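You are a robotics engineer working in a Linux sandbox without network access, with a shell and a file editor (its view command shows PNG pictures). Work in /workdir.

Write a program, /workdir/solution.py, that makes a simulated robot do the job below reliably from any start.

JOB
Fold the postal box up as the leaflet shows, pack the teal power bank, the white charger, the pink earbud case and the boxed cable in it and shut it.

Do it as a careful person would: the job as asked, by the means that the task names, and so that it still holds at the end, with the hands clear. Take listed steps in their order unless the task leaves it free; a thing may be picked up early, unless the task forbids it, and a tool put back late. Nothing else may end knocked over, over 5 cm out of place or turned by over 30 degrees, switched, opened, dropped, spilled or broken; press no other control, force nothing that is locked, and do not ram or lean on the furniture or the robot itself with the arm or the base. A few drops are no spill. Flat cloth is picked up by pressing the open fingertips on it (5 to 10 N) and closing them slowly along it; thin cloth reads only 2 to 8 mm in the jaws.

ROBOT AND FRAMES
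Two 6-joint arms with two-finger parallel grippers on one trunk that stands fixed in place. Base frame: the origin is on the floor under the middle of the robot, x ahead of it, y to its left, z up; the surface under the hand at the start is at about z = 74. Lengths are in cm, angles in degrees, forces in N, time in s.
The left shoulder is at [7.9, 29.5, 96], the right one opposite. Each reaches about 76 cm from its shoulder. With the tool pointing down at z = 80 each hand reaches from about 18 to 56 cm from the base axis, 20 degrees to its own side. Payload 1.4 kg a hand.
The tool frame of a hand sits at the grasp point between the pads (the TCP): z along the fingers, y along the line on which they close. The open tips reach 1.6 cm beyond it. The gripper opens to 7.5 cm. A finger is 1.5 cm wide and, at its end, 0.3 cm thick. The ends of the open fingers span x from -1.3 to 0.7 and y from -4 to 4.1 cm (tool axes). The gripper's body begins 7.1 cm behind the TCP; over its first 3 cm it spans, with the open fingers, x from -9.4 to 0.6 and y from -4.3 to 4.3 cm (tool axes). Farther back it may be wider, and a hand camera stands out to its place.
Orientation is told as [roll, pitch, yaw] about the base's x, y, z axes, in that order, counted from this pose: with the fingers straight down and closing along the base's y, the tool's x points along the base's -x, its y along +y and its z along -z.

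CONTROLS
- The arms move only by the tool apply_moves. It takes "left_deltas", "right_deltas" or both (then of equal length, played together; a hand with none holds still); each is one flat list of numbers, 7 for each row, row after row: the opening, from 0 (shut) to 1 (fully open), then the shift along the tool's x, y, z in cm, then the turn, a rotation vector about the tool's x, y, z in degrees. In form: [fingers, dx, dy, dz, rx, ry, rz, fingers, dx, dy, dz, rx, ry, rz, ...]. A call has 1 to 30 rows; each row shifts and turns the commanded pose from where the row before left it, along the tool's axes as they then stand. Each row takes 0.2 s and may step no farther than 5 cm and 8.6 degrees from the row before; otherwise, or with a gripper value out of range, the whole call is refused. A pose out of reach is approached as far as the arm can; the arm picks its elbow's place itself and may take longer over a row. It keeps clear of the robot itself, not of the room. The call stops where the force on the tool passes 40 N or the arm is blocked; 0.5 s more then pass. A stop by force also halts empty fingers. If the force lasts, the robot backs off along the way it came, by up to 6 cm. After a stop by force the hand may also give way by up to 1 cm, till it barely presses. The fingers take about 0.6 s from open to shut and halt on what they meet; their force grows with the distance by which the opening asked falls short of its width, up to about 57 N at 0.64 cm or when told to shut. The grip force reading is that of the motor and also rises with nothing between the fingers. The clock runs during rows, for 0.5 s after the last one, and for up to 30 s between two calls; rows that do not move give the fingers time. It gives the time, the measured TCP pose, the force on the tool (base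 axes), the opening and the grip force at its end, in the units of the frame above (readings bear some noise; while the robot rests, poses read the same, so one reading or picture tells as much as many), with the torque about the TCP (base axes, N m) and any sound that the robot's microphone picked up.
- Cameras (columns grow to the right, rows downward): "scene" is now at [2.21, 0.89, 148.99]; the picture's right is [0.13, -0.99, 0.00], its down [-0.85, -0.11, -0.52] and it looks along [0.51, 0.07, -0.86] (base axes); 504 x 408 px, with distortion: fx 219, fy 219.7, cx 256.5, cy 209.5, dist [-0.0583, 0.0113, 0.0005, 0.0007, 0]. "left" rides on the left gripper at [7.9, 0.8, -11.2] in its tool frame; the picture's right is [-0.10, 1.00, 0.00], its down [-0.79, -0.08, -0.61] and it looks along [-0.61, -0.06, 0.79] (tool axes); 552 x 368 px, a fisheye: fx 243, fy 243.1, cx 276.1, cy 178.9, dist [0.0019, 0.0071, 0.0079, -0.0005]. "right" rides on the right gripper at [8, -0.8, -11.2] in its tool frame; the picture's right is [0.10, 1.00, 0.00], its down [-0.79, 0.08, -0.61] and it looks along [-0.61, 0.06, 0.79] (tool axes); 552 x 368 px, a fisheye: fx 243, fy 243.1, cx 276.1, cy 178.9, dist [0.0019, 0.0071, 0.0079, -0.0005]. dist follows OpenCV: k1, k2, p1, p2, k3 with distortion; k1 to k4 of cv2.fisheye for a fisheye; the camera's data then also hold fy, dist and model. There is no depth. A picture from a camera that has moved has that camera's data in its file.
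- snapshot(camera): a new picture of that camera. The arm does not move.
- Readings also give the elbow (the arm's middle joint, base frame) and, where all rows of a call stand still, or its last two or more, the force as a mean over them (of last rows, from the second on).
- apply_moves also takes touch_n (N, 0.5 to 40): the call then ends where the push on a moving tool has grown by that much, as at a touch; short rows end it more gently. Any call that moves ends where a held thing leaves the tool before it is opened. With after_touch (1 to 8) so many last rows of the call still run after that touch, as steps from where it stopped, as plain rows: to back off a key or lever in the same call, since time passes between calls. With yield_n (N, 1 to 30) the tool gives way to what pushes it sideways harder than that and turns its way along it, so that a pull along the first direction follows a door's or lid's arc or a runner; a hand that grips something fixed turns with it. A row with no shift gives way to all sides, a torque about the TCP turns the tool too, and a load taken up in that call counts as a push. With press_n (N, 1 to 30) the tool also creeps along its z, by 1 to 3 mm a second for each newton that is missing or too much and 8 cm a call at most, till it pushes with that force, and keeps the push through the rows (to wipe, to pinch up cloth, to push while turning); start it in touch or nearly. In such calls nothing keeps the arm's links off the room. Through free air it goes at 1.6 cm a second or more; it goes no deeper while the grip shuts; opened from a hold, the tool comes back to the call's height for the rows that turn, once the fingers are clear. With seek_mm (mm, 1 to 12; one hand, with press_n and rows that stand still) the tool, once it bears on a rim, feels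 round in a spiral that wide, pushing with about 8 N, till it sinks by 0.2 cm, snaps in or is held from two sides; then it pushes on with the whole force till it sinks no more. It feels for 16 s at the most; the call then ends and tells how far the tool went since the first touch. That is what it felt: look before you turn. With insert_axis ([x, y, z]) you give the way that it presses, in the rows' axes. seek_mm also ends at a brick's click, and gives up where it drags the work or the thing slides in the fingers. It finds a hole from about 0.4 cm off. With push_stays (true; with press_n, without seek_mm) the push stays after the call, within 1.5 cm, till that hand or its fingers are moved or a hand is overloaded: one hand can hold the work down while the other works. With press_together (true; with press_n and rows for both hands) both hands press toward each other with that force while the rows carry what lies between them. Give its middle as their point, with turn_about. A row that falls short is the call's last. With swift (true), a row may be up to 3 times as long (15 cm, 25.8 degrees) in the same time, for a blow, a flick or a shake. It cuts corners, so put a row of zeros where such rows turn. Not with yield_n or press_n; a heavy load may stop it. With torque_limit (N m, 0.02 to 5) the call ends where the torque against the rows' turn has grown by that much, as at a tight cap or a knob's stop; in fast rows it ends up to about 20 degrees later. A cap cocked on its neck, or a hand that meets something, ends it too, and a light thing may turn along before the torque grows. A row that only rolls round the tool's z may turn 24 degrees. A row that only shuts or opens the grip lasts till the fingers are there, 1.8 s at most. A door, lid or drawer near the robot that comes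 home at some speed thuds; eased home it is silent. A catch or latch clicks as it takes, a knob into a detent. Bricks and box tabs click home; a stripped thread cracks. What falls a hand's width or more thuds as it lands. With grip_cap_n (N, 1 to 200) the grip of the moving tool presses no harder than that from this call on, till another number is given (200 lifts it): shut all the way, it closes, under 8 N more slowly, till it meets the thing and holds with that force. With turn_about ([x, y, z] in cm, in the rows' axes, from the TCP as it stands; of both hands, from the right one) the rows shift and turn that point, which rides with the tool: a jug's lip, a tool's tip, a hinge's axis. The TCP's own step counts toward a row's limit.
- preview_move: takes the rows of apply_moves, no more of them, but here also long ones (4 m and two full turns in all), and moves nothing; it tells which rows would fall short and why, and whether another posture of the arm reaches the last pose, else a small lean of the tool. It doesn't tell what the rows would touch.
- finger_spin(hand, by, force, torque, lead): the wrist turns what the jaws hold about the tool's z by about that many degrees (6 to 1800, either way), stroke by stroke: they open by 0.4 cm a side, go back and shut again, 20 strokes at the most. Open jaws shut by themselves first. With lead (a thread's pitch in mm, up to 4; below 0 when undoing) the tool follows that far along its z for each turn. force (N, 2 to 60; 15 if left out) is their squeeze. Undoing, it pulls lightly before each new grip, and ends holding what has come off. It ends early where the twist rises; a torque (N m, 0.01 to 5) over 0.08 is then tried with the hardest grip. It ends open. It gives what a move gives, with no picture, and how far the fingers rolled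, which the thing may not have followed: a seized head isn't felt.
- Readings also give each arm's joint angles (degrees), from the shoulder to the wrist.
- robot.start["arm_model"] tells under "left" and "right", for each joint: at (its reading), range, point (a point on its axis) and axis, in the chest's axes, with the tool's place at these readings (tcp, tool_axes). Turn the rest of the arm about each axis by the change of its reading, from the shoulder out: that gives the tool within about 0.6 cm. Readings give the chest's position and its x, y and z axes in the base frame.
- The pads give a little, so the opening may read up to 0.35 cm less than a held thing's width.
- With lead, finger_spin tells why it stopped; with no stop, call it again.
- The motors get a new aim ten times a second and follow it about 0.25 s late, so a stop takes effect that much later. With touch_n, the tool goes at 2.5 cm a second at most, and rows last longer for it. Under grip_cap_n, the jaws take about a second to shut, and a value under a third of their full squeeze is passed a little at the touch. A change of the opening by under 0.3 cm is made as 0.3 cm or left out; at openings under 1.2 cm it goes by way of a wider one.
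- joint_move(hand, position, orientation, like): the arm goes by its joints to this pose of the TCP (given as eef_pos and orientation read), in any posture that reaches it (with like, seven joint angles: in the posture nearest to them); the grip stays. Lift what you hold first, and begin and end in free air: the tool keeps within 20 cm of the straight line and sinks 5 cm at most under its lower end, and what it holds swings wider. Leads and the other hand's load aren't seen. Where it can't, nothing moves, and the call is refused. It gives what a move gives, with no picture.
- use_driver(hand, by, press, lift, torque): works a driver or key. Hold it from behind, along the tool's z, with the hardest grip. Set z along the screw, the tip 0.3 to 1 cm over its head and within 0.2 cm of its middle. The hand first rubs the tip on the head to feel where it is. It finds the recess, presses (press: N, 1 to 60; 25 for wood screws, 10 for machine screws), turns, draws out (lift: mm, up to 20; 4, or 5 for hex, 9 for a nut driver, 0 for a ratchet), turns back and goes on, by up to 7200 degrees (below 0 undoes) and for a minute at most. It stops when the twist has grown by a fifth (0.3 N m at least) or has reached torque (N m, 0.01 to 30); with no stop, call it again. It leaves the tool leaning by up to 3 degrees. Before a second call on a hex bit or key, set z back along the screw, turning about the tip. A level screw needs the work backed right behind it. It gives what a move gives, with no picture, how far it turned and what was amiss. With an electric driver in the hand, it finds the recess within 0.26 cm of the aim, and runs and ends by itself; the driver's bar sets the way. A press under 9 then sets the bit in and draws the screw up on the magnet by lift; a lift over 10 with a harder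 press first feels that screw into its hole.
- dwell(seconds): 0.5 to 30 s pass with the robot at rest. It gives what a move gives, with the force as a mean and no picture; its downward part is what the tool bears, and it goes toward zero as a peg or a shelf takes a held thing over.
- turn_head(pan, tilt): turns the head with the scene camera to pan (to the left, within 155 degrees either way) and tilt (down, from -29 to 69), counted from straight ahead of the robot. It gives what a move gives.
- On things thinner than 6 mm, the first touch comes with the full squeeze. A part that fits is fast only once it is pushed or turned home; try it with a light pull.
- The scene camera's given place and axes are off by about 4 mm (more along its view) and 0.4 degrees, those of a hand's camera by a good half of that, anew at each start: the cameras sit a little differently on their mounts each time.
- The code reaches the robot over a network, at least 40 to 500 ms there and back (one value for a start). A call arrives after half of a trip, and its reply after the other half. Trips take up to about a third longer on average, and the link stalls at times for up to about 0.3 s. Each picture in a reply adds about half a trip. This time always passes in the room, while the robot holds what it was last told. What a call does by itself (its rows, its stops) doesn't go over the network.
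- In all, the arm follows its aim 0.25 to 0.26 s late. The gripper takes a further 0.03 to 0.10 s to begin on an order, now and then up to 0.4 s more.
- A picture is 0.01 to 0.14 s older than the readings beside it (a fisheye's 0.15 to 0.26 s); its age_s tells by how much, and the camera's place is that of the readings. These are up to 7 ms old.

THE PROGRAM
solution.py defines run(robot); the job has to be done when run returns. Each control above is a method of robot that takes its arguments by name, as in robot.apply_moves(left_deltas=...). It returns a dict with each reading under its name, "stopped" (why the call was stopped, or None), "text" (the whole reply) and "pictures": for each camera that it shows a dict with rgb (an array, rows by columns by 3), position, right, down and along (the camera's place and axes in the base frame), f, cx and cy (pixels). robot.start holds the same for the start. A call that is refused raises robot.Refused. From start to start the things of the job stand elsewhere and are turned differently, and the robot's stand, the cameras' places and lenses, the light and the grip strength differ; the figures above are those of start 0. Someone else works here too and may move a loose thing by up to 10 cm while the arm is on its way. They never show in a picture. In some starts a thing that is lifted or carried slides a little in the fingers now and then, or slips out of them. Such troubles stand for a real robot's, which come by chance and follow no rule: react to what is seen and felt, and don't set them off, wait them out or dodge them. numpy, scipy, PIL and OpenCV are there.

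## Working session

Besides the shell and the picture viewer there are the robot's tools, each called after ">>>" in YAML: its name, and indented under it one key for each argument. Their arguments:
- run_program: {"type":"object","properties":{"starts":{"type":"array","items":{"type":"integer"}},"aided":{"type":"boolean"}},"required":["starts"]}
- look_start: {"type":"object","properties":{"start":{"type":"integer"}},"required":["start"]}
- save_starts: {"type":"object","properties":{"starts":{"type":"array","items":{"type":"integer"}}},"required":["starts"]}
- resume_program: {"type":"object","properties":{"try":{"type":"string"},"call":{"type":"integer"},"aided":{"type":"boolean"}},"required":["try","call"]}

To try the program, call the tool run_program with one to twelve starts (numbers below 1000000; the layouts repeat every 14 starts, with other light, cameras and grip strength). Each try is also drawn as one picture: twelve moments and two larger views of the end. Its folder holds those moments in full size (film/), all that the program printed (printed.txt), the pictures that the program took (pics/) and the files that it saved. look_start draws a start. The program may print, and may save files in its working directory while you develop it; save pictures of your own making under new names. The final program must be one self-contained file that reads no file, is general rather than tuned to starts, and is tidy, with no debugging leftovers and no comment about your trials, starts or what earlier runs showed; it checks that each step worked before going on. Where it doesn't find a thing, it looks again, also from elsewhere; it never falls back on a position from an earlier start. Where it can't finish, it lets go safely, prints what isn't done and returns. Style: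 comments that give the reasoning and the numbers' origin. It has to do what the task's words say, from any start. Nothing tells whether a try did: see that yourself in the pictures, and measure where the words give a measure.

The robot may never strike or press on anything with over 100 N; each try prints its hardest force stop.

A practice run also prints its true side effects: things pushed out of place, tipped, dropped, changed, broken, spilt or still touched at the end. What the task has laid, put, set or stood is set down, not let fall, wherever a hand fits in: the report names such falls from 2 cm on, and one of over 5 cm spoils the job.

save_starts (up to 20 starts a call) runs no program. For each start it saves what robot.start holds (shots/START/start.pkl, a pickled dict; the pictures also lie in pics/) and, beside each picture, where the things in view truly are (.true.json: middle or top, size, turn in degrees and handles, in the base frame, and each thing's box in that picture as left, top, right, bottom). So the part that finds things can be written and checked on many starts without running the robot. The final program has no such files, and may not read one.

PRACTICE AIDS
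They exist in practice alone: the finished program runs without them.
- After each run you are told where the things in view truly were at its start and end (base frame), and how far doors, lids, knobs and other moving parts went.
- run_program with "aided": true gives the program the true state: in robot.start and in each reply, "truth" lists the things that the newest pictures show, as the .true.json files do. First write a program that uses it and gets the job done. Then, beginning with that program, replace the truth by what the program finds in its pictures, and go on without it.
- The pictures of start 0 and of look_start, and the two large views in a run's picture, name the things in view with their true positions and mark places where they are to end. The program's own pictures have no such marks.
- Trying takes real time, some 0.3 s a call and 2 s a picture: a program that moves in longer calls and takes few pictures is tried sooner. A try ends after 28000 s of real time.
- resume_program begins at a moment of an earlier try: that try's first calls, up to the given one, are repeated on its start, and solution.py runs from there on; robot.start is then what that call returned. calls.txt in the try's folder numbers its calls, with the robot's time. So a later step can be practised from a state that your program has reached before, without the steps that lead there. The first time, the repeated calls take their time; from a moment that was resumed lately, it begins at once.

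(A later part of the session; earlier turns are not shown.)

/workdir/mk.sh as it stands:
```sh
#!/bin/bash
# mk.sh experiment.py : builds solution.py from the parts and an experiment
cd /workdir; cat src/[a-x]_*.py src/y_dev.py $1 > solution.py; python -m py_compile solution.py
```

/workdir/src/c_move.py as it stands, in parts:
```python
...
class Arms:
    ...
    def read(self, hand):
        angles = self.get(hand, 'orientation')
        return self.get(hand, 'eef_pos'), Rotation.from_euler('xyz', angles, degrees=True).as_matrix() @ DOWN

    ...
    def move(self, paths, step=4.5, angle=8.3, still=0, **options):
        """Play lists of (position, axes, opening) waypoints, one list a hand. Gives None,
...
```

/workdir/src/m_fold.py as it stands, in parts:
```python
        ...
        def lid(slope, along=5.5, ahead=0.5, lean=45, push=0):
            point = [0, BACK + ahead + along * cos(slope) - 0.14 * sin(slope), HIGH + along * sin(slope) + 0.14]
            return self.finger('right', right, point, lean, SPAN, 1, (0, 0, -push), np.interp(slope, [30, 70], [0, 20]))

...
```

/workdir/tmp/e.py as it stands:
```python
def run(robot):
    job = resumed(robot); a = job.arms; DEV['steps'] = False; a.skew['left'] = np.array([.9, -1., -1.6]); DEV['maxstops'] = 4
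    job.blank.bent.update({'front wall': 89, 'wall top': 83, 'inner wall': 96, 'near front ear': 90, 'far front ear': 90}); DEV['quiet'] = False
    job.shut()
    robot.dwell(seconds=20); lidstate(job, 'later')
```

```bash
cd /workdir; cat src/m_fold.py
```

```text
    # ------------------------------------------------------------ folding up

    def finger(self, hand, blank, point, lean, opening, which=0, force=(0, 0, 0), pitch=0.):
        """A pose with the jaws along the box and the fingers leaning toward its front by `lean`,
        such that a fingertip (`which`: -1 the back one, 1 the front one) is at a point of the box."""
        R = blank.axes() @ straddle(Y, 1, lean, -pitch)
        tip = blank.world(point)
        return (*pushing(hand, tip - R @ [0, which * opening / 2, TIP], R, tip, blank.axes() @ force), opening)

    def bring(self, x, y, yaw):
        for _ in range(3):
            self.inspect('near side', spread=0.1)
            if np.hypot(x - self.blank.x, y - self.blank.y) < 1.5 and abs(yaw - self.blank.yaw) < 3:
                return
            self.place(x, y, yaw)
        self.inspect('near side', spread=0.1)

    def fold_ears(self, which, enough):
        for end in ('near', 'far'):
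            name = f'{end} {which} ear'
            for tries in range(5):
                self.inspect(end + ' side', spread=0.1, inward=9)
                if self.blank.bent[name] >= enough:
                    break
                if tries == 4:
                    raise Trouble(f'the {name} does not stay in')
                self.fold_ear(name)

    def raise_front(self):
        """While the right hand holds the floor down, a left fingertip goes in under the
        lifted inner wall and swings the front wall up."""
        self.inspect('far side', spread=0.1, inward=9)
        foot = Foothold(self.arms, 'right', self.blank, (-2, 1), Y, 1, 0., 20)
        foot.land(24, 7)

        def at(ahead, z, lean=-60, force=(0, 0, 0)):
            return self.finger('left', self.blank, [-2.5, FRONT + ahead, z], lean, SPAN, 1, force)

        self.arms.travel('left', *at(9.8, 7.8, -25))
        self.look('left', first=True)
        self.arms.move({'left': [at(11, 5, -55)]})
        self.look('left')
        self.arms.move({'left': [at(12, 2), at(12, 0.4)]}, step=1.5)
        swing = [at(4 * cos(a), 4 * sin(a), force=(0, -6 * sin(a), 6 * cos(a))) for a in (20, 45, 70, 90)]
        self.arms.move({'left': [at(4.2, 0.4)] + swing}, step=1, still=2)
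        state(self, 'up')  #D
        self.arms.move({'left': [at(4 * cos(a), 4 * sin(a)) for a in (70, 50, 35)] + [at(9, 5)]}, step=1)
        self.arms.move({'left': [at(12, 6, -35)]})
        foot.rise(7)
        self.blank.bent['front wall'] = 40.
        cheat(self); state(self, 'rest')  #D

    def stand(self, blank, end):
        """Hold a side wall upright: the jaws close on it till its ear's tip meets the floor."""
        su = 1 if end == 'far' else -1
        foot = Foothold(self.arms, 'right', blank, (su * 4.65, -6), su * X, -su, SPAN, 3., su * 12)
        NOTE[:] = ['stand']; DEV['flap'] = end + ' side'  #D
        foot.land(20, 6.5)
        foot.opening = 5.4
        for _ in range(7):
            if foot.bear(20) > 4:
                break
            foot.opening -= NOTCH
        log(*NOTE)  #D
        return foot

    def roll_front(self):
        """Roll the inner wall over the ears and press its tabs into the floor. The ears only lie
        low enough while both sides stand upright: the right hand sets the far one, the half
        rolled wall then keeps it there, and the right hand goes on to the near one."""
        self.inspect('far side', spread=0.1, inward=9)
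        right = self.blank
        foot = self.stand(right, 'far')

        def at(ahead, z, lean, opening, press=0):
            return self.finger('left', self.blank, [-2.5, FRONT + ahead, z], -lean, opening, -1, (0, 0, -press))

        self.arms.travel('left', *at(6, 10, 35, SPAN))
        self.look('left')
        self.arms.move({'left': [at(7, 7, 45, 4)]})
        self.arms.move({'left': [at(3, 6.5, 45, 4), at(0.5, 7.2, 45, 4), at(-1.7, 7.2, 45, 4), at(-2.6, 6.5, 45, 4),
                                 at(-3, 5.9, 40, 4)]}, step=0.7, still=2)
        state(self, 'over')  #D
        before = self.arms.tip('left')
        foot.opening = SPAN
        self.arms.move({'right': [foot.pose(-foot.depth, foot.push)]}, still=2)
        foot.rise(6.5)
        # let go, the box slides back before the left hand, by as much as that hand follows
        slid = self.blank.axes()[:, 1] * ((self.arms.tip('left') - before) @ self.blank.axes()[:, 1])
        self.blank, right = (Blank(b.x + slid[0], b.y + slid[1], b.yaw, b.bent) for b in (self.blank, right))
        state(self, 'slid')  #D
        foot = self.stand(right, 'near')
        foot.opening += 1.5
        foot.bear(20)
        state(self, 'near')  #D
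        for step in ((-3, 5.2, 27, 3.8), (-3.1, 4.2, 15, 3.5), (-3.1, 3.2, 5, 3.5), (-3.1, 2, 2, 3.5), (-3.1, 1.2, 2, 3.5)):
            self.arms.move({'left': [at(*step, 8)]}, step=1)
            state(self, step[:2])  #D
        for opening in (2.4, 1.8, 1.3, 0.6):
            self.arms.move({'left': [at(min(0.2 - opening, -0.7), 1.1, 2, opening)]}, step=1, still=2)
            state(self, opening)  #D
        self.arms.clicks = 0
        self.arms.move({'left': [at(-0.7, 1.1, 2, 0.6), at(-0.7, 0.5, 2, 0.6, 22)]}, step=0.4, still=2)
        state(self, 'down')  #D
        self.arms.move({'left': [at(-1.9, 0.9, 2, 3)]}, still=3)
        self.arms.move({'left': [at(-1.9, 7, 5, 3)]}, step=1.5)
        for ahead in (-0.7, -1.1, -0.3):
            if self.arms.clicks:
                break
            self.arms.move({'left': [at(ahead, 6.5, 5, 0)]}, still=3)
            self.arms.move({'left': [at(ahead, 5, 5, 0, 12), at(ahead, 7, 5, 0)]}, step=0.5)
            state(self, 'press')  #D
        self.arms.move({'left': [at(6, 10, 35, SPAN)]})
        foot.opening = SPAN
        self.arms.move({'right': [foot.pose(-foot.depth, foot.push)]}, still=2)
        foot.rise(7)
        cheat(self); state(self, 'free')  #D

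    def fold_front(self):
        self.crease('inner wall', 13)
        self.fold_ears('front', 62)
        for _ in range(4):
            if self.blank.bent['front wall'] < 28:
                self.raise_front()
            if self.blank.bent['front wall'] >= 28:
                self.roll_front()
            self.park('left')
            if self.blank.bent['front wall'] > 84:
                return
        raise Trouble('the front wall does not lock')

    def behind(self, blank, angle, lean=45., opening=0.):
        """The right hand with its front fingertip on a circle of 18 cm round the back wall's foot."""
        return self.finger('right', blank, [0, BACK - 18 * cos(angle), 18 * sin(angle)], lean, opening, 1, pitch=20)

    def raise_back(self):
        """Lift the lid by its tuck flap as far as the wrist goes, then get behind it and push
        the back wall upright. The left hand holds the floor down."""
        self.inspect('tuck', spread=0.1)
        blank, tuck = self.blank, self.blank.bent['tuck']
        foot = Foothold(self.arms, 'left', blank, (-2, 3.5), Y, 1, 0., -25)
        foot.land(18, 7)

        def grip(angle, out, opening):
            S, pivot = turn(-X * angle), np.array([0, BACK, CARD / 2])
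            point = [-2.5, -29.8 - (3.4 + out) * cos(tuck), (3.4 + out) * sin(tuck)]
            return blank.world(pivot + S @ (point - pivot)), blank.axes() @ S @ straddle(Y, 1, 90 - tuck), opening

        top = max(a for a in range(40, 86, 5) if a == 40 or self.arms.ease('right', *grip(a, 0, 0)) > 6)
        self.arms.travel('right', *grip(0, 3.5, 2.5), clear=6)
        self.arms.move({'right': [grip(0, 0, 2.5)]}, step=1.5)
        self.arms.move({'right': [grip(0, 0, 0)]}, still=3)
        self.arms.move({'right': [grip(a, 0, 0) for a in np.linspace(5, top, 12)]}, step=1.5)
        lidstate(self, top)  #D
        self.arms.move({'right': [grip(a, 0, 0) for a in np.linspace(top, 0.38 * top, 8)]}, step=1.5)
        self.arms.move({'right': [grip(0.38 * top, 0, 3)]}, still=2)
        self.arms.move({'right': [grip(0.38 * top, 4, 3)]}, step=1.5)
        lidstate(self, 'free')  #D
        self.arms.move({'right': [self.finger('right', blank, [0, BACK - r, z], lean, 0, pitch=20)
                                  for r, z, lean in ((28, 15, 30), (26, 4, 55))]})
        self.arms.move({'right': [self.behind(blank, 8, 55)]}, step=1.5)
        lidstate(self, 'under')  #D
        self.arms.move({'right': [self.behind(blank, a, max(45, 60 - a / 2)) for a in range(25, 110, 12)]}, step=1.5, still=2)
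        lidstate(self, 'up')  #D
        self.arms.move({'right': [self.behind(blank, a) for a in range(97, 24, -12)]}, step=2)
        foot.rise(9)
        lidstate(self, 'rest')  #D

    def shut(self):
        """The right hand swings the lid over and ends with one finger on it and the other behind
        the back wall, so that the box can't slide while the left hand guides the tuck flap in."""
        right = self.blank

        def lid(slope, along=5.5, ahead=0.5, lean=45, push=0):
            point = [0, BACK + ahead + along * cos(slope) - 0.14 * sin(slope), HIGH + along * sin(slope) + 0.14]
            return self.finger('right', right, point, lean, SPAN, 1, (0, 0, -push), np.interp(slope, [30, 70], [0, 20]))

        def tuck(v, z, lag=0.):
            p, R, _ = self.finger('left', self.blank, [0, v, z], -35, 0)
            return p + lag, R, 0

        self.arms.travel('left', *self.finger('left', self.blank, [0, 12, 9], -35, SPAN))
        self.look('left')
        self.arms.move({'left': [self.finger('left', self.blank, point, -55, 0) for point in ([0, 12, 5], [0, 9.4, 3])]}, step=2)
        self.arms.move({'right': [self.behind(right, 28, opening=SPAN)]}, still=2)
        self.arms.move({'right': [self.behind(right, a, opening=SPAN) for a in range(40, 101, 12)]}, step=2)
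        self.arms.move({'right': [lid(72, 12, 0), lid(72, ahead=0), lid(55, ahead=0), lid(40, ahead=0)]}, step=1.5)
        self.arms.settle('right', *lid(25))
        lidstate(self, 'low')  #D
        self.arms.move({'left': [self.finger('left', self.blank, point, lean, 0) for point, lean in (([0, 13, 4], -55), ([0, 13, 11], -40))]}, step=2)
        cheat(self); self.look('left'); lidstate(self, 'look')
        lag = self.arms.settle('left', *tuck(10.5, 12))
        self.arms.move({'left': [tuck(9, 10.2, lag), tuck(7.5, 9, lag)]}, step=0.5)
        lag = self.arms.settle('left', *tuck(6.2, 8.5), lag)
        lidstate(self, (self.blank.local(self.arms.tip('left')).round(1).tolist(), lag.round(1)))  #D
        for slope, v, z in ((20, 6.4, 7.7), (15, 6.7, 6.6), (10, 6.9, 5.8)):
            self.arms.move({'left': [tuck(v, z, lag)], 'right': [lid(slope)]}, step=0.4)
            lidstate(self, (slope, self.blank.local(self.arms.tip('left')).round(1).tolist()))  #D
        self.arms.move({'right': [lid(72, 12, 0), lid(72, ahead=0), lid(55, ahead=0), lid(40, ahead=0)]}, step=1.5)
        self.arms.settle('right', *lid(25))
        lidstate(self, 'low')  #D
        self.arms.move({'left': [self.finger('left', self.blank, point, lean, 0) for point, lean in (([0, 13, 4], -55), ([0, 13, 11], -40))]}, step=2)
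        cheat(self); self.look('left'); lidstate(self, 'look')
        lag = self.arms.settle('left', *tuck(25, 25))
        for bent in (50, 70, 85, 100):
            self.arms.move({'left': [tuck(25, bent - 8, lag=lag), tuck(25, bent, lag=lag)]}, step=0.5)
            lidstate(self, (bent, self.blank.local(self.arms.tip('left')).round(1).tolist()))  #D
        for slope, bent, radius in ((20, 104, 2.8), (15, 106, 2.7), (10, 104, 2.1)):
            self.arms.move({'left': [tuck(slope, bent, radius, lag)], 'right': [lid(slope)]}, step=0.4)
            lidstate(self, (slope, self.blank.local(self.arms.tip('left')).round(1).tolist()))  #D
        self.arms.move({'right': [lid(7, ahead=0.2)]}, step=0.4)
        lidstate(self, 7)  #D
        self.arms.move({'left': [self.finger('left', self.blank, point, -35, 0) for point in ([0, 9.5, 6.5], [0, 14, 9])]}, step=1.5)
        lidstate(self, 'left off')  #D
        self.arms.move({'right': [lid(2, ahead=0, lean=35), lid(-2, ahead=0, lean=30, push=15)]}, step=0.4, still=3)
        lidstate(self, 'pressed')  #D
        self.arms.move({'right': [lid(2, ahead=0, lean=30), lid(20, ahead=0, lean=30), lid(70, 9, -3, 30)]}, step=1)
        lidstate(self, 'off')  #D
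```

```bash
cd /workdir; python - <<'E'
s=open('src/m_fold.py').read()
k="        self.arms.move({'right': [lid(72, 12, 0), lid(72, ahead=0), lid(55, ahead=0), lid(40, ahead=0)]}, step=1.5)\n"
i=s.rindex(k); j=s.index("        self.arms.move({'right': [lid(7, ahead=0.2)]}")
s=s[:i]+s[j:]
open('src/m_fold.py','w').write(s)
E
./mk.sh tmp/e.py; cat src/a_geom.py src/c_move.py src/y_dev.py
```

```text
import cv2
import numpy as np
from scipy import ndimage
from scipy.spatial.transform import Rotation

# ---------------------------------------------------------------- geometry

X, Y, Z = np.eye(3)
TABLE = 74.0            # height of the work surface, as the task gives it
TIP = 1.6               # the fingertips reach this far beyond the TCP
SPAN = 7.5              # full opening of the gripper
DOWN = np.diag([-1., 1., -1.])      # tool axes at orientation [0, 0, 0]
SHOULDER = {'left': np.array([6., 30., 96.]), 'right': np.array([6., -30., 96.])}


def sin(deg):
    return np.sin(np.radians(deg))


def cos(deg):
    return np.cos(np.radians(deg))


def unit(v):
    return v / np.maximum(np.linalg.norm(v, axis=-1, keepdims=True), 1e-9)


def turn(vector):
    """Rotation matrix of a rotation vector given in degrees."""
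    return Rotation.from_rotvec(vector, degrees=True).as_matrix()


def turn_of(matrix):
    return Rotation.from_matrix(matrix).as_rotvec(degrees=True)


def wrist(hand, p, R):
    """The wrist's centre, from the first joint's axis (lengths from arm_model)."""
    return p - 16.63 * R[:, 2] - 4.4 * R[:, 0] - SHOULDER[hand]


def joints(hand, p, R):
    """Joint angles for a tool pose, the reach that the arm has left (cm), and each joint's
    line as a point and an axis."""
    side = 1 if hand == 'right' else -1
    w, z = wrist(hand, p, R), R[:, 2]
    out = unit(w * [1, 1, 0])
    across = np.cross(Z, out)
    pitch = np.degrees(np.arctan2(z @ out, z[2])) % 360
    sway = np.degrees(np.arcsin(np.clip(z @ across, -1, 1)))
    x, h = w @ out - 2 - 7.38 * sin(pitch), w[2] - 7.38 * cos(pitch)
    upper, fore, far = 26.4, 25.22, np.hypot(x, h)
    bend = np.degrees(np.arccos(np.clip((far**2 - upper**2 - fore**2) / (2 * upper * fore), -1, 1)))
    lift = np.degrees(np.arctan2(x, h) - np.arctan2(fore * sin(bend), upper + fore * cos(bend)))
    front = cos(pitch) * out - sin(pitch) * Z
    roll = np.degrees(np.arctan2(front @ R[:, 1], front @ R[:, 0]))
    angles = [side * np.degrees(np.arctan2(w[1], w[0])), lift, bend + 13.75,
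              pitch - lift - bend - 13.75, 90 - side * sway, -side * roll]
    points = [0 * Z, 2 * out, (2 + upper * sin(lift)) * out + upper * cos(lift) * Z, (2 + x) * out + h * Z, w, w]
    return np.array(angles), upper + fore - far, (SHOULDER[hand] + points, np.array([Z, across, across, across, front, z]))


def pushing(hand, p, R, point, force):
    """The pose to ask for so that the soft arm stays at (p, R) while its `point` exerts `force`."""
    points, axes = joints(hand, p, R)[2]
    torques = np.sum(axes * np.cross(point - points, force), axis=1) / 100
    # degrees per N m, from the lag of the readings behind the command under load
    spins = axes * (torques * [0.16, 0.14, 0.17, 1.9, 1.9, 1.9])[:, None]
    return p + np.radians(np.cross(spins, p - points).sum(axis=0)), turn(spins.sum(axis=0)) @ R


def ease(hand, p, R):
    """Degrees between a pose and the nearest joint limit; negative if out of reach."""
    q, spare, _ = joints(hand, p, R)
    if spare <= 0:
        return 5 * spare
    return min(np.min(q - [-148, -88, 14, -88, 2, -118]), np.min([173, 118, 175, 88, 178, 118] - q))

# Balls that stand for an arm where the robot keeps the two apart, fitted to preview_move's
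# answers: link (0 forearm, 1 wrist, 2 hand), centre in that link's axes, radius.
BALLS = np.array([(0, -2.8, 5.6, 2, 1.9), (0, -8, 0, 4, 3.5), (0, 1.7, 0, -1.1, 4.7), (1, -5.4, 0, -3.1, 3.2),
                  (1, 0.4, 0, 6.7, 3.4), (1, -1.9, 0, -0.4, 3.6), (2, -4.7, 0, -15.1, 3.3), (2, -8, 0, -9.6, 2.6),
                  (2, -6.7, 5.3, -9, 1.2), (2, -6.7, -5.3, -9, 1.2), (2, -2.6, 0, -6.3, 2.8), (2, 0, 0, 0.5, 1.3),
                  (2, 8.5, 0, -12, 2), (2, 3.9, 0, -12, 1.2)])


def balls(hand, p, R):
    points, axes = joints(hand, p, R)[2]
    links = [(points[k], np.c_[a, axes[1], np.cross(a, axes[1])])
             for k in (3, 4) for a in [unit(points[k] - points[k - 1])]] + [(p, R)]
    return np.array([links[int(b[0])][0] + links[int(b[0])][1] @ b[1:4] for b in BALLS])


def gap(one, other):
    """Room (cm) between two arms, each given by its balls; `other` may hold many poses."""
    return np.min(np.linalg.norm(one[:, None] - other[..., None, :, :], axis=-1) - BALLS[:, 4] - BALLS[:, 4:])



# ---------------------------------------------------------------- the arms

class Trouble(Exception):
    """A step that could not be done."""


class Arms:
    """Moves the hands to true poses. The readings come from the motors and are some degrees
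    off, so each hand carries a correction that its camera keeps up to date."""

    def __init__(self, robot):
        self.robot, self.reply = robot, dict(robot.start)
        self.aimed = {hand: self.read(hand) for hand in SHOULDER}
        self.opening = {hand: min(self.get(hand, 'gripper_width'), SPAN) for hand in SHOULDER}
        self.skew = {hand: np.zeros(3) for hand in SHOULDER}     # in the arm's upright plane
        self.slip = {hand: np.zeros(3) for hand in SHOULDER}
        self.mounts = {hand: [] for hand in SHOULDER}
        self.clicks = 0

    def get(self, hand, reading):
        return np.array(self.reply[f'{hand}_{reading}'], float)

    def read(self, hand):
        angles = self.get(hand, 'orientation')
        return self.get(hand, 'eef_pos'), Rotation.from_euler('xyz', angles, degrees=True).as_matrix() @ DOWN

    @staticmethod
    def plane(hand, p, R):
        w = wrist(hand, p, R)
        return turn(Z * np.degrees(np.arctan2(w[1], w[0])))

    def true(self, hand, pose=None):
        p, R = pose or self.read(hand)
        return p + self.slip[hand], turn(self.plane(hand, p, R) @ self.skew[hand]) @ R

    def goal(self, hand):
        """The true pose that the hand was last sent to."""
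        return self.true(hand, self.aimed[hand])

    def asked(self, hand, p, R):
        """What the motors must read for the hand to be truly at a pose."""
        return p - self.slip[hand], turn(-self.plane(hand, p, R) @ self.skew[hand]) @ R

    def ease(self, hand, p, R, *_):
        return ease(hand, *self.asked(hand, p, R))

    def tip(self, hand):
        p, R = self.true(hand)
        return p + TIP * R[:, 2]

    def view(self, hand):
        self.reply.update(self.robot.dwell(seconds=0.5))    # the picture is older than its pose
        picture = self.robot.snapshot(camera=hand)['pictures'][hand]
        tool = self.read(hand)
        view = View(picture, tool, self.get(hand, 'gripper_width'),
                    self.plane(hand, *tool) @ self.skew[hand], self.slip[hand])
        mount = view.find_mount() if view.opening > SPAN - 0.2 else None
        if mount is not None:
            self.mounts[hand].append(mount)
        if self.mounts[hand]:
            view.mount = np.median(self.mounts[hand], axis=0)
        return view

    def learn(self, hand, view):
        self.skew[hand], self.slip[hand] = self.plane(hand, *view.tool).T @ view.skew, view.slip.copy()

    def move(self, paths, step=4.5, angle=8.3, still=0, **options):
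        """Play lists of (position, axes, opening) waypoints, one list a hand. Gives None,
        or why the move ended early."""
        rows = {hand: [] for hand in paths}
        for k in range(max(map(len, paths.values()))):
            legs, count = {}, 1
            for hand, path in paths.items():
                p, R, opening = path[min(k, len(path) - 1)]
                # the gripper ignores or rounds up changes under 0.3 cm
                if opening is not None and (abs(opening - self.opening[hand]) > 0.305 or opening == 0):
                    self.opening[hand] = float(np.clip(opening, 0, SPAN))
                p, R = self.asked(hand, p, R)
                legs[hand] = p - self.aimed[hand][0], turn_of(self.aimed[hand][1].T @ R)
                count = max(count, int(np.ceil(np.linalg.norm(legs[hand][0]) / step - 1e-6)),
                            int(np.ceil(np.linalg.norm(legs[hand][1]) / angle - 1e-6)))
            for hand, (shift, spin) in legs.items():
                for _ in range(count):
                    p, R = self.aimed[hand]
                    rows[hand].append([self.opening[hand] / SPAN, *(R.T @ shift / count), *(spin / count)])
                    self.aimed[hand] = p + shift / count, R @ turn(spin / count)
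        for hand in paths:
            rows[hand] += [[self.opening[hand] / SPAN, 0, 0, 0, 0, 0, 0]] * still
        for first in range(0, len(rows[hand]), 30):
            deltas = {hand + '_deltas': [float(x) for row in rows[hand][first:first + 30] for x in row] for hand in rows}
            self.reply.update(self.robot.apply_moves(**deltas, **options))
            self.clicks += sum(line.count('click') for line in self.reply['text'].split('\n') if 'heard' in line)
            short = [line for line in self.reply['text'].split('\n') if 'out of reach' in line]
            if self.reply['stopped'] or short:
                # the robot now counts its rows from where the hands have got to
                for hand in paths:
                    self.aimed[hand] = self.read(hand)
                stopnote(self.reply['stopped'] or short[0])  #D
                return self.reply['stopped'] or short[0]
        return None

    def settle(self, hand, p, R, opening, lag=0., **options):
        """Go to a pose in free air, asking for as much more as the soft joints fall short by.
        Gives that extra, which also suits poses near by."""
        for _ in range(3):
            stopped = self.move({hand: [(p + lag, R, opening)]}, step=1.5, **options)
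            miss = p - self.true(hand)[0]
            if stopped or np.linalg.norm(miss) < 0.2:
                break
            lag = lag + 0.8 * np.clip(miss, -1, 1)
        return lag

    def shift(self, hand, by, opening=None, **options):
        p, R = self.goal(hand)
        return self.move({hand: [(p + by, R, opening)]}, **options)

    def raised(self, hand, p, R, clear):
        """The pose lifted till both fingertips are `clear` cm over the table; where the arm
        can't do that, the hand tilts its wrist toward the shoulder."""
        tip = p + TIP * R[:, 2]
        for tilt in range(0, 61, 4):
            S = turn(-tilt * self.plane(hand, p, R)[:, 1]) @ R
            q = tip - TIP * S[:, 2] + max(0., TABLE + clear + SPAN / 2 * abs(S[2, 1]) - tip[2]) * Z
            if self.ease(hand, q, S) > 4:
                return q, S
        return q + TIP * (S[:, 2] - R[:, 2]), R

    def route(self, hand, p, R, opening, clear):
        """Waypoints to a pose that keep the fingertips `clear` cm over the table on the way."""
        ends = [self.raised(hand, *pose, clear) for pose in (self.goal(hand), (p, R))]
        path = [(*ends[0], None)]
        rolls = [joints(hand, *pose)[0][5] for pose in ends]
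        if abs(rolls[0] - rolls[1]) > 100:
            # the shortest turn might run into the last joint's stop
            middle = (ends[0][0] + ends[1][0]) / 2
            spin = np.mean(rolls) * (-1 if hand == 'right' else 1)
            path.append((*self.raised(hand, middle, self.plane(hand, middle, DOWN) @ turn(Z * spin) @ DOWN, clear), opening))
        return path + [(*ends[1], opening), (p, R, opening)]

    def travel(self, hand, p, R, opening, clear=9.):
        return self.move({hand: self.route(hand, p, R, opening, clear)})


np.set_printoptions(suppress=True, linewidth=200)
TRUTH = {}; DEV = {'n': 0, 'draw': True, 'quiet': False}
LAST = [None]
def log(*a):
    a = [x.round(1) if isinstance(x, np.ndarray) else x for x in a]
    print(*[x for x in a if not (isinstance(x, str) and (x == '' or x[0] in '~(' and not DEV.get('steps', True)))])
def tname(n):
    return {'tuck': 'lid flap', 'floor': ''}.get(n, n.replace('near', 'right').replace('far', 'left').replace('wing', 'lid wing'))
def tell(*names):
    return ','.join(f"{TRUTH[tname(n)]['now']:.0f}" if tname(n) in TRUTH else '?' for n in names)
def tall(tag=''):
    b = TRUTH.get('postal box')
    log('  ', tag, b and (b['centre'], round(b['yaw'] % 360 - 180), b['tilt']), {n: round(TRUTH[tname(n)]['now']) for n in PANELS if tname(n) in TRUTH and abs(TRUTH[tname(n)]['now']) > 1})
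class Spy:
    def __init__(s, r): s.r = r; s.start = r.start; s.Refused = r.Refused; s.take(r.start); s.calls = 0
    def take(s, rd):
        tr = rd.get('truth') or []
        for t in tr['things'] if isinstance(tr, dict) else tr: TRUTH[t['name'].replace('postal box ', '')] = t
        for l in rd.get('text', '').split('\n'):
            if 'sound' in l or 'click' in l or 'thud' in l: log('   HEARD', l[:100])
        return rd
    def __getattr__(s, k):
        def f(**kw):
            s.calls += 1
            return s.take(getattr(s.r, k)(**kw))
        return f
def drawn(view, blank):
    im = view.rgb[:, :, ::-1].astype(np.uint8).copy()
    for p, _, _ in blank.rims():
        for q in view.project(p):
            if abs(q).max() < 2000: cv2.circle(im, (int(round(q[0])), int(round(q[1]))), 0, (255, 120, 0), -1)
    keep, face, uv, ac, wd = marks(view, blank); miss, found = match(view, uv, ac, wd, 3)
    for q, m, f in zip(uv, miss, found): cv2.circle(im, (int(round(q[0])), int(round(q[1]))), 1, (0, 255, 0) if f and abs(m) < 1.5 else (0, 0, 255), -1)
    return im
def seen(cam, view, blank, share, loose=None):
    import pickle
    DEV['n'] += 1; b = TRUTH.get('postal box')
    err = (np.array([blank.x, blank.y, blank.yaw]) - [*b['centre'][:2], b['yaw'] % 360 - 180]).round(1) if b else ''
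    if not DEV['quiet'] or share < 0.6:
        log(f"  v{DEV['n']} {cam[0]} {share:.2f} at {blank.x:.1f},{blank.y:.1f},{blank.yaw:.0f} err{err}", *([view.skew.round(1), view.slip.round(1)] if view.tool else []),
            *[f'{n} {blank.bent[n]:.0f}/{tell(n)}' for n in loose or {}])
    if DEV['draw']:
        cv2.imwrite(f"v{DEV['n']:03d}.jpg", drawn(view, blank))
        pickle.dump(dict(picture=view.picture, tool=view.tool, opening=view.opening, skew=view.skew, slip=view.slip, mount=view.mount, blank=vars(blank), loose=loose,
                         truth={n: TRUTH[tname(n)]['now'] for n in PANELS if tname(n) in TRUTH}, box=b), open(f"v{DEV['n']:03d}.pkl", 'wb'))
def from_truth(job):
    for c in ('scene', 'left', 'right'): job.robot.snapshot(camera=c)
    b = TRUTH['postal box']
    job.blank = Blank(*b['centre'][:2], b['yaw'] % 360 - 180, {n: TRUTH[tname(n)]['now'] if tname(n) in TRUTH else 0. for n in PANELS})

def probe(job, hand, name, crease, L, side):
    if not DEV.get('probe'): return ''
    a = job.arms; v = a.view(hand); th = TRUTH[tname(name)]['now']; out = np.array([*PANELS[name][2], 0.])
    B = Blank(job.blank.x, job.blank.y, job.blank.yaw, {n: TRUTH[tname(n)]['now'] if tname(n) in TRUTH else 0. for n in PANELS})
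    B, _ = search(v, B, 3, (0,)); B, sh = fit(v, B, None, skew=2.5, reaches=(14, 9, 5, 3, 3)); DEV['n'] += 1
    p, R = v.tool[0] + v.slip, turn(v.skew) @ v.tool[1]; w = v.opening
    two = lambda q: np.array([(B.local(q) - [*crease, 0]) @ out, B.local(q)[2]])
    A, Bt = two(p + R @ [0, -side * w / 2, TIP]), two(p + R @ [0, side * w / 2, TIP]); e = unit(Bt - A)
    E = np.array([L * cos(th) + .135 * sin(th), .135 + L * sin(th) - .135 * cos(th)]) - Bt
    rd = np.degrees(np.arcsin(side * a.true(hand)[1][2, 1])); cm = np.degrees(np.arcsin(side * a.goal(hand)[1][2, 1]))
    lag = B.axes().T @ (a.read(hand)[0] - a.aimed[hand][0])
    return f"\n        p{DEV['n']} {sh:.2f} th{th:.0f} A{A.round(2)} roll {np.degrees(np.arctan2(e[1], e[0])):.1f} read {rd:.1f} cmd {cm:.1f} edge pen {E @ e:.2f} up {E @ [-e[1], e[0]]:.2f} lag {lag @ out:.2f},{lag[2]:.2f} box {B.x:.2f}"
REC = []
def record(a, hands):
    for h in hands:
        if not a.reply['stopped']: REC.append((h, a.aimed[h], a.read(h), a.get(h, 'joint angles'), a.get(h, 'ft_force'), a.get(h, 'ft_torque')))
def dump():
    import pickle; pickle.dump(REC, open('rec.pkl', 'wb'))
NOTE = []
def note(foot):
    a, h = foot.arms, foot.hand
    if not DEV.get('steps', True): NOTE.append(''); return
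    a.robot.snapshot(camera=h)
    NOTE.append(f"r{foot.roll:.0f}:{tell(*DEV['flap'].split(','))} S{foot.squeeze():.0f} w{a.get(h, 'gripper_width'):.1f}" + (f" N{foot.felt():.0f}" if abs(foot.felt() - foot.push) > 4 else ''))
def cheat(job):
    job.robot.snapshot(camera='right'); job.robot.snapshot(camera='scene')
    for n in PANELS:
        if tname(n) in TRUTH: job.blank.bent[n] = TRUTH[tname(n)]['now']

def stopnote(t):
    import inspect
    if 'as much as' in t: return
    who = '<'.join(f.function for f in inspect.stack()[2:5])
    t = t.replace('out of reach, approached as far as the arm can', 'OOR').replace('(1 is at the shoulder)', '').replace('the force on the tool passed its limit at', 'force').split('(the readings')[0]
    log('   STOP', who + ' ' + t[:110]); DEV['stops'] = DEV.get('stops', 0) + 1
    if DEV['stops'] > DEV.get('maxstops', 2): log(*NOTE); raise SystemExit

def resumed(robot, skew=(2.1, -4.1, -2.4), slip=(-0.2, 0.23, 0.)):
    job = Job(Spy(robot)); from_truth(job); job.arms.skew['right'] = np.array(skew); job.arms.slip['right'] = np.array(slip); DEV.update(quiet=True)
    return job
def state(job, tag=''):
    job.robot.snapshot(camera='left'); job.robot.snapshot(camera='right'); a = job.arms
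    p, R = a.true('left'); t = job.blank.local(p + R @ [0, -a.get('left', 'gripper_width') / 2, TIP]) - [0, 8.64, 0]
    log(tag, tell('front wall', 'wall top', 'inner wall'), '|', tell('near side', 'far side'), '|', tell('near front ear', 'far front ear'), t[1:].round(1), a.get('left', 'ft_force').round(), f"w{a.get('left', 'gripper_width'):.1f} g{a.get('left', 'grip_force'):.0f}", *([TRUTH['postal box']['centre'][:2], TRUTH['postal box']['tilt']] if DEV.get('box') != (str(TRUTH['postal box']['centre'][:2]), TRUTH['postal box']['tilt']) else []))
    DEV['box'] = str(TRUTH['postal box']['centre'][:2]), TRUTH['postal box']['tilt']

def lidstate(job, tag=''):
    for c in ('scene', 'left', 'right'): job.robot.snapshot(camera=c)
    b = TRUTH['postal box']; a = job.arms
    log(tag, tell('back wall', 'lid', 'tuck'), '|', tell('near wing', 'far wing'), '|', tell('near back ear', 'far back ear'), a.get('right', 'ft_force').round(), a.get('left', 'ft_force').round(), b['centre'][:2], round(b['yaw'] % 360 - 180), b['tilt'] or '')
def keep(job, tag):
    import pickle
    v = job.arms.view('left'); DEV['n'] += 1
    pickle.dump(dict(picture=v.picture, tool=v.tool, opening=v.opening, skew=v.skew, slip=v.slip, mount=v.mount, tag=tag, truth=dict(TRUTH), blank=vars(job.blank)), open(f"i{DEV['n']:03d}.pkl", 'wb'))
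```

```bash
cd /workdir; cat src/b_see.py
```

```text
# ---------------------------------------------------------------- the blank
# Its own frame: origin on the table under the middle of the floor panel, u across (away
# from the robot), v along it toward the front wall, z up. Sizes in cm, read off rectified
# pictures of the flat blank. A panel: parent, a point of its crease, outward way, outline.

CARD = 0.27
FRONT, BACK, HIGH = 8.64, -8.68, 4.95       # the floor's creases; the height of the lid's


def mirrored(half):
    return half + [(-u, v) for u, v in reversed(half)]


PANELS = {
    'floor': (None, (0, 0), (0, 1), mirrored([(9.15, -8.68), (9.15, 8.64)])),
    'front wall': ('floor', (0, 8.64), (0, 1), mirrored([(9.3, 8.64), (9.3, 13.44)])),
    'wall top': ('front wall', (0, 13.44), (0, 1), mirrored([(9.0, 13.44), (9.0, 14.12)])),
    'inner wall': ('wall top', (0, 14.12), (0, 1), mirrored(
        [(9.0, 14.12), (8.67, 18.62), (6.8, 18.62), (6.6, 18.95), (3.6, 18.95), (3.4, 18.62)])),
    'back wall': ('floor', (0, -8.68), (0, -1), mirrored([(9.3, -8.68), (9.3, -13.49)])),
    'lid': ('back wall', (0, -13.49), (0, -1), mirrored([(8.85, -13.49), (8.85, -29.8)])),
    'tuck': ('lid', (0, -29.8), (0, -1), mirrored([(8.35, -29.8), (7.1, -33.9)])),
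}
for _end, _s in (('near', -1), ('far', 1)):
    for _name, _parent, _crease, _out, _outline in (
            ('side', 'floor', (9.15, 0), (_s, 0), [(9.15, -8.4), (14.0, -8.4), (14.0, 8.3), (9.15, 8.3)]),
            ('front ear', _end + ' side', (11.6, 8.31), (0, 1),
             [(9.6, 8.3), (13.85, 8.3), (13.85, 12.1), (12.8, 14.2), (9.6, 14.2)]),
            ('back ear', _end + ' side', (11.6, -8.31), (0, -1),
             [(9.6, -8.4), (13.85, -8.4), (13.85, -12.0), (12.8, -14.0), (9.6, -14.0)]),
            ('wing', 'lid', (8.74, -22.5), (_s, 0),
             [(8.74, -14.15), (10.25, -14.9), (11.25, -16.0), (12.7, -18.6), (12.7, -27.67), (8.74, -29.1)])):
        PANELS[f'{_end} {_name}'] = (_parent, (_s * _crease[0], _crease[1]), _out,
                                     [(_s * u, v) for u, v in _outline])


def rim(outline, step=0.7):
    """Points round a flat outline, at half the card's thickness, and their tangents."""
    corners = np.array([(u, v, CARD / 2) for u, v in outline])
    points, tangents = [], []
    for a, b in zip(corners, np.roll(corners, -1, axis=0)):
        n = max(1, round(np.linalg.norm(b - a) / step))
        points += [a + (b - a) * (i + 0.5) / n for i in range(n)]
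        tangents += [unit(b - a)] * n
    return np.array(points), np.array(tangents)


RIMS = {name: rim(panel[3]) for name, panel in PANELS.items()}
OWNER = np.concatenate([[k] * len(RIMS[name][0]) for k, name in enumerate(PANELS)])
# creases show as darker lines; the wall top's two lie too close together to tell apart
LINED = np.concatenate([(abs((RIMS[name][0][:, :2] - crease) @ out) < 0.12) & (name not in ('floor', 'wall top', 'inner wall'))
                        for name, (_, crease, out, _) in PANELS.items()])


# Length, width and height of the things to pack, and their places on the box's floor: u, v and
# the heading of the long side. These keep clear of the wings and the tuck flap, which come
# down inside the walls, and leave gaps for the fingers.
ITEMS = {'teal power bank': ((9.2, 5.6, 2.0), (2.7, -3.7, 180)), 'white charger': ((7.4, 3.6, 2.0), (-4.9, -3.7, 90)),
         'pink earbud case': ((5.6, 4.4, 2.1), (-4, 3.2, 180)), 'boxed cable': ((7.0, 4.8, 1.8), (3.5, 2.9, 180))}


class Blank:
    """Where the blank is believed to lie, and how far each crease is bent."""

    def __init__(self, x, y, yaw, bent=None):
        self.x, self.y, self.yaw = x, y, yaw
        self.bent = dict(bent or dict.fromkeys(PANELS, 0.))

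    def axes(self):
        return turn(Z * self.yaw)

    def world(self, point):
        return np.asarray(point, float) @ self.axes().T + [self.x, self.y, TABLE]

    def local(self, point):
        return (point - np.array([self.x, self.y, TABLE])) @ self.axes()

    def frames(self):
        """For each panel, the turn and shift that take flat coordinates to the base frame."""
        frames = {None: (self.axes(), self.world([0, 0, 0]))}
        for name, (parent, crease, out, _) in PANELS.items():
            R, t = frames[parent]
            pivot, bend = np.array([*crease, CARD / 2]), turn(np.cross([*out, 0], Z) * self.bent[name])
            frames[name] = (R @ bend, t + R @ (pivot - bend @ pivot))
        return frames

    def rims(self):
        """For each panel: its rim's points, their tangents and its normal, in the base frame."""
        frames = self.frames()
        return [(points @ frames[name][0].T + frames[name][1], tangents @ frames[name][0].T,
                 np.tile(frames[name][0][:, 2], (len(points), 1))) for name, (points, tangents) in RIMS.items()]


# ---------------------------------------------------------------- pictures

APEX = (0.46, 0.19)      # where a fingertip's point shows: tool x, and y beyond the pad


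def sample(image, uv, order=1):
    return ndimage.map_coordinates(image, [uv[..., 1], uv[..., 0]], order=order)


class View:
    """One picture. A hand's camera rides on the tool, whose true pose differs from the one
    read by a turn `skew` (degrees) about the TCP and a shift `slip` (cm); the camera sits
    `mount` (cm, tool axes) off its given place."""

    def __init__(self, picture, tool=None, opening=SPAN, skew=(0, 0, 0), slip=(0, 0, 0), mount=(0, 0, 0)):
        self.picture, self.tool, self.opening = picture, tool, opening
        self.skew, self.slip, self.mount = (np.array(v, float) for v in (skew, slip, mount))
        self.rgb = np.asarray(picture['rgb'], np.float32)
        log = np.log(cv2.GaussianBlur(self.rgb, (0, 0), 0.8) + 2)
        # log(red / blue) ignores shadows; it is about 0.28 higher on card than on the table
        self.brown = log[..., 0] - log[..., 2]
        self.light = log.mean(axis=2)

    def camera(self):
        axes = np.array([self.picture[k] for k in ('right', 'down', 'along')], float).T
        place = np.array(self.picture['position'], float)
        if self.tool is None:
            return place, axes
        E = turn(self.skew)
        return self.tool[0] + self.slip + E @ (place - self.tool[0] + self.tool[1] @ self.mount), E @ axes

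    def project(self, points):
        place, axes = self.camera()
        c, k = self.picture, self.picture['dist']
        x, y, z = np.moveaxis((points - place) @ axes, -1, 0)
        if c['model'] == 'fisheye':
            r = np.maximum(np.hypot(x, y), 1e-9)
            angle = np.arctan2(r, z)
            a2 = np.minimum(angle**2, 2.)
            gain = angle / r * (1 + a2 * (k[0] + a2 * (k[1] + a2 * (k[2] + a2 * k[3]))))
            x, y = x * gain, y * gain
        else:
            x, y = x / np.maximum(z, 1.), y / np.maximum(z, 1.)
            r2 = np.minimum(x * x + y * y, 4.)
            gain = 1 + r2 * (k[0] + r2 * (k[1] + r2 * k[4]))
            x, y = (x * gain + 2 * k[2] * x * y + k[3] * (r2 + 2 * x * x),
                    y * gain + k[2] * (r2 + 2 * y * y) + 2 * k[3] * x * y)
        return np.stack([c['f'] * x + c['cx'], c['fy'] * y + c['cy']], axis=-1)

    def shows(self, points):
        """Whether points lie in the picture and are not behind the camera's own gripper."""
        uv = self.project(points)
        h, w = self.light.shape
        seen = (uv.min(axis=-1) > 3) & (uv[..., 0] < w - 4) & (uv[..., 1] < h - 4)
        if self.tool is None:
            return seen
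        seen &= np.hypot(uv[..., 0] - self.picture['cx'], uv[..., 1] - self.picture['cy']) < 262
        R, p = turn(self.skew) @ self.tool[1], self.tool[0] + self.slip
        eye, ray = (self.camera()[0] - p) @ R, (points - self.camera()[0]) @ R
        # a finger is a wedge that grows from its tip to 10 cm by 2 cm at its root
        for depth in np.arange(0, 9, 0.5):
            t = (TIP - depth - eye[2]) / np.maximum(ray[..., 2], 1e-9)
            x, y = eye[0] + t * ray[..., 0], abs(eye[1] + t * ray[..., 1]) - self.opening / 2
            seen &= ~((t < 1) & (x < 1.2) & (x > -1.2 - depth) & (y > -0.25) & (y < 0.6 + 0.22 * depth))
        return seen & ((uv[..., 1] < 244) | (abs(uv[..., 0] - self.picture['cx']) > 165))    # the gripper's body

    def find_mount(self):
        """The camera's offset on the open gripper, from where the fingertips show; or None."""
        p, R = self.tool
        tips = p + self.slip + np.array([[APEX[0], s * (self.opening / 2 + APEX[1]), TIP] for s in (-1, 1)]) @ (turn(self.skew) @ R).T
        found = []
        for u, v in self.project(tips):
            patch = cv2.resize(cv2.getRectSubPix(self.rgb.mean(axis=2), (40, 40), (u, v + 6)), (160, 160))
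            dark, bright = np.percentile(patch[110:], 15), np.median(patch[:20])
            labels, _ = ndimage.label(patch < (dark + bright) / 2)
            rows, columns = np.nonzero(labels == np.argmax(np.bincount(labels[140:].ravel())[1:]) + 1) if labels[140:].any() else ((), ())
            if bright < dark + 25 or len(rows) == 0 or rows.min() < 8:
                return None
            top = rows < rows.min() + 10
            found.append([u + (columns[top].mean() - 79.5) / 4, v + 6 + (rows[top].mean() - 79.5) / 4])
        self.found = np.array(found)  #D
        axes = turn(self.skew) @ R
        J = np.stack([(self.project(tips - 0.1 * a) - self.project(tips)).ravel() / 0.1 for a in axes.T], axis=1)
        miss = (found - self.project(tips)).ravel()
        offset = np.linalg.solve(J.T @ J + 2 * np.eye(3), J.T @ miss)
        return self.mount + offset if np.abs(miss - J @ offset).max() < 1.2 else None

    def flat(self, blank, us, vs):
        """Colour and visibility on a grid of the table, laid out along the blank's axes."""
        grid = blank.world(np.stack([*np.meshgrid(us, vs, indexing='ij'), np.full((len(us), len(vs)), CARD)], -1))
        uv = self.project(grid)
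        return sample(self.brown, uv), self.shows(grid) & (sample(self.light, uv) > np.log(35))


def card_level(brown):
    """The value of `brown` that parts card from table: midway between the two heaps."""
    counts = ndimage.gaussian_filter1d(np.histogram(brown, bins=80, range=(0, 0.8))[0].astype(float), 3)
    pairs = np.sqrt(counts[:-28] * counts[28:])
    peaks = np.flatnonzero((pairs == ndimage.maximum_filter1d(pairs, 9)) & (pairs >= 0.4 * pairs.max()))
    return 0.145 + 0.01 * peaks[-1]     # the floor and the table make a greyer pair


def search(view, blank, reach, turns):
    """Slide and turn the blank's silhouette over the table to where it covers most card."""
    cell = 0.4
    us, vs = np.arange(-20 - reach, 20 + reach, cell), np.arange(-40 - reach, 26 + reach, cell)
    pad, eye, best = round(reach / cell), blank.local(view.camera()[0]), None
    shape = np.zeros((len(us) - 2 * pad, len(vs) - 2 * pad), np.uint8)
    for points, _, _ in blank.rims():
        p = blank.local(points)
        p = eye + (p - eye) * ((CARD - eye[2]) / np.minimum(p[:, 2:] - eye[2], -1.))
        cv2.fillPoly(shape, [np.round((p[:, 1::-1] - [vs[pad], us[pad]]) / cell).astype(np.int32)], 1)
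    level = None
    for extra in sorted(turns, key=abs):
        trial = Blank(blank.x, blank.y, blank.yaw + extra, blank.bent)
        brown, seen = view.flat(trial, us, vs)
        level = level or card_level(brown[seen])
        card = (brown > level) & (brown < level + 0.4)
        votes = np.where(seen, np.where(card, 1., np.where(abs(brown - level + 0.1) < 0.12, -1., -0.2)), 0.)
        score = cv2.matchTemplate(votes.astype(np.float32), shape.astype(np.float32), cv2.TM_CCORR)
        i, j = np.unravel_index(np.argmax(score), score.shape)
        if best is None or score[i, j] > best[0]:
            best = score[i, j], trial.world([(i - pad) * cell, (j - pad) * cell, 0]), trial.yaw
    return Blank(*best[1][:2], best[2], blank.bent), best[0] * cell**2


def marks(view, blank):
    """The rim points that this picture should show: on the outline against the table, or on
    a crease line. Gives their numbers, the face (+1 or -1) on which they show, their pixels,
    their normals there and, for a line, half its width in pixels."""
    rims, eye = blank.rims(), view.camera()[0]
    shown = np.zeros(view.light.shape, np.uint8)
    raised = [np.ptp(points[:, 2]) > 0.8 or points[0, 2] > TABLE + 1 for points, _, _ in rims]
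    for k in sorted(range(len(rims)), key=lambda k: (raised[k], -np.linalg.norm(rims[k][0].mean(axis=0) - eye))):
        cv2.fillPoly(shown, [np.round(view.project(rims[k][0])).astype(np.int32)], 1 + int(raised[k]))
    points, tangents, normals = (np.concatenate(part) for part in zip(*rims))
    uv = view.project(points)
    across = unit(view.project(points + 0.1 * tangents) - uv)[:, ::-1] * [1, -1]
    ahead, behind = (np.array([sample(shown, uv + k * s * across, 0) for k in (3, 5, 7)]) for s in (1, -1))
    outline = ~ahead.any(axis=0) & (behind[0] > 0) | ~behind.any(axis=0) & (ahead[0] > 0)
    across = across * np.where(ahead.any(axis=0), -1, 1)[:, None]
    width = abs(np.sum((view.project(points + 0.45 * np.cross(normals, tangents)) - uv) * across, axis=1))
    line = LINED & (ahead[1] == 1) & (behind[1] == 1) & (width > 2.2)
    face = np.where(line, 1, np.sign(np.sum((view.project(points + normals * CARD / 2) - uv) * across, axis=1)))
    keep = np.flatnonzero((outline | line) & view.shows(points))
    uv = view.project(points + normals * face[:, None] * CARD / 2)
    return keep, face[keep], uv[keep], across[keep], (width * line)[keep]


def match(view, uv, across, width, reach):
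    """How far along its normal each mark finds its edge or line, and whether it does."""
    offsets = np.arange(-reach, reach + 1.)
    path, normal = uv[:, None] + offsets[:, None] * across[:, None], across[:, None]
    step = np.mean([sample(view.brown, path - k * normal) - sample(view.brown, path + k * normal) for k in (1, 2, 3)], axis=0)
    step *= np.minimum(sample(view.light, path - 3 * normal), sample(view.light, path + 3 * normal)) > np.log(35)
    wide = normal * width[:, None, None]
    left, middle, right = (np.mean([sample(view.light, path + s * wide + t * wide[..., ::-1] * [1, -1])
                                    for t in (-1, -0.5, 0, 0.5, 1)], axis=0) for s in (-1, 0, 1))
    # a crease is some 6 % darker than the card on both sides; scaled to count like an edge
    groove = 4.5 * ((left + right) / 2 - middle - 0.3 * abs(left - right))
    step = np.where(width[:, None] > 0, groove * (groove < 0.8), step)
    at = np.argmax(np.minimum(step, 0.35) * (1 - 0.4 * (offsets / reach)**2), axis=1)
    near = np.clip(at[:, None] + np.arange(-2, 3), 0, 2 * reach)
    top = np.take_along_axis(step, near, axis=1)
    weight = np.maximum(top - 0.6 * top.max(axis=1, keepdims=True), 1e-6)
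    return np.sum(weight * near, axis=1) / weight.sum(axis=1) - reach, top.max(axis=1) > 0.11


def fit(view, blank, loose=None, shift=2., twist=4., skew=1.5, reaches=(14, 9, 5, 3, 3)):
    """Pull the blank's outline onto the picture's edges. This moves the blank, bends the
    creases named in `loose` and, for a hand's camera, corrects the view's skew and slip; the
    other arguments say how far off each may be. Gives the blank and the share that matched."""
    loose = loose or {}
    start = np.array([blank.x, blank.y, blank.yaw, *view.skew, *view.slip, *(blank.bent[n] for n in loose)])
    spread = np.array([shift, shift, twist, skew, skew, skew, 0.3, 0.3, 0.4, *loose.values()])

    def apply(x):
        view.skew, view.slip = x[3:6], x[6:9]
        return Blank(*x[:3], {**blank.bent, **dict(zip(loose, x[9:]))})

    def pixels(x):
        points, _, normals = (np.concatenate(part)[keep] for part in zip(*apply(x).rims()))
        return np.sum(view.project(points + normals * face[:, None] * CARD / 2) * across, axis=1)

    x, share = start.copy(), 0.
    for reach in reaches:
        keep, face, uv, across, width = marks(view, apply(x))
        miss, found = match(view, uv, across, width, reach)
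        if found.sum() < 15:
            return apply(start), 0.
        here = pixels(x)
        J = np.stack([(pixels(x + 0.02 * d) - here) / 0.02 for d in np.diag(spread)], axis=1)
        move = np.zeros(len(x))
        for scale in np.array([0.6, 0.4, 0.25, 0.2, 0.2]) * reach:
            # neighbours err alike, so a point counts as if it were good to 1.5 pixels only
            weight = found / (1 + ((miss - J @ move) / scale)**2)**2 / 1.5**2
            move = np.linalg.solve(J.T @ (J * weight[:, None]) + np.eye(len(x)),
                                   J.T @ (weight * miss) + (start - x) / spread)
        x = x + move * spread
        share = np.mean(found & (abs(miss - J @ move) < 1.5))
    return apply(x), share
```

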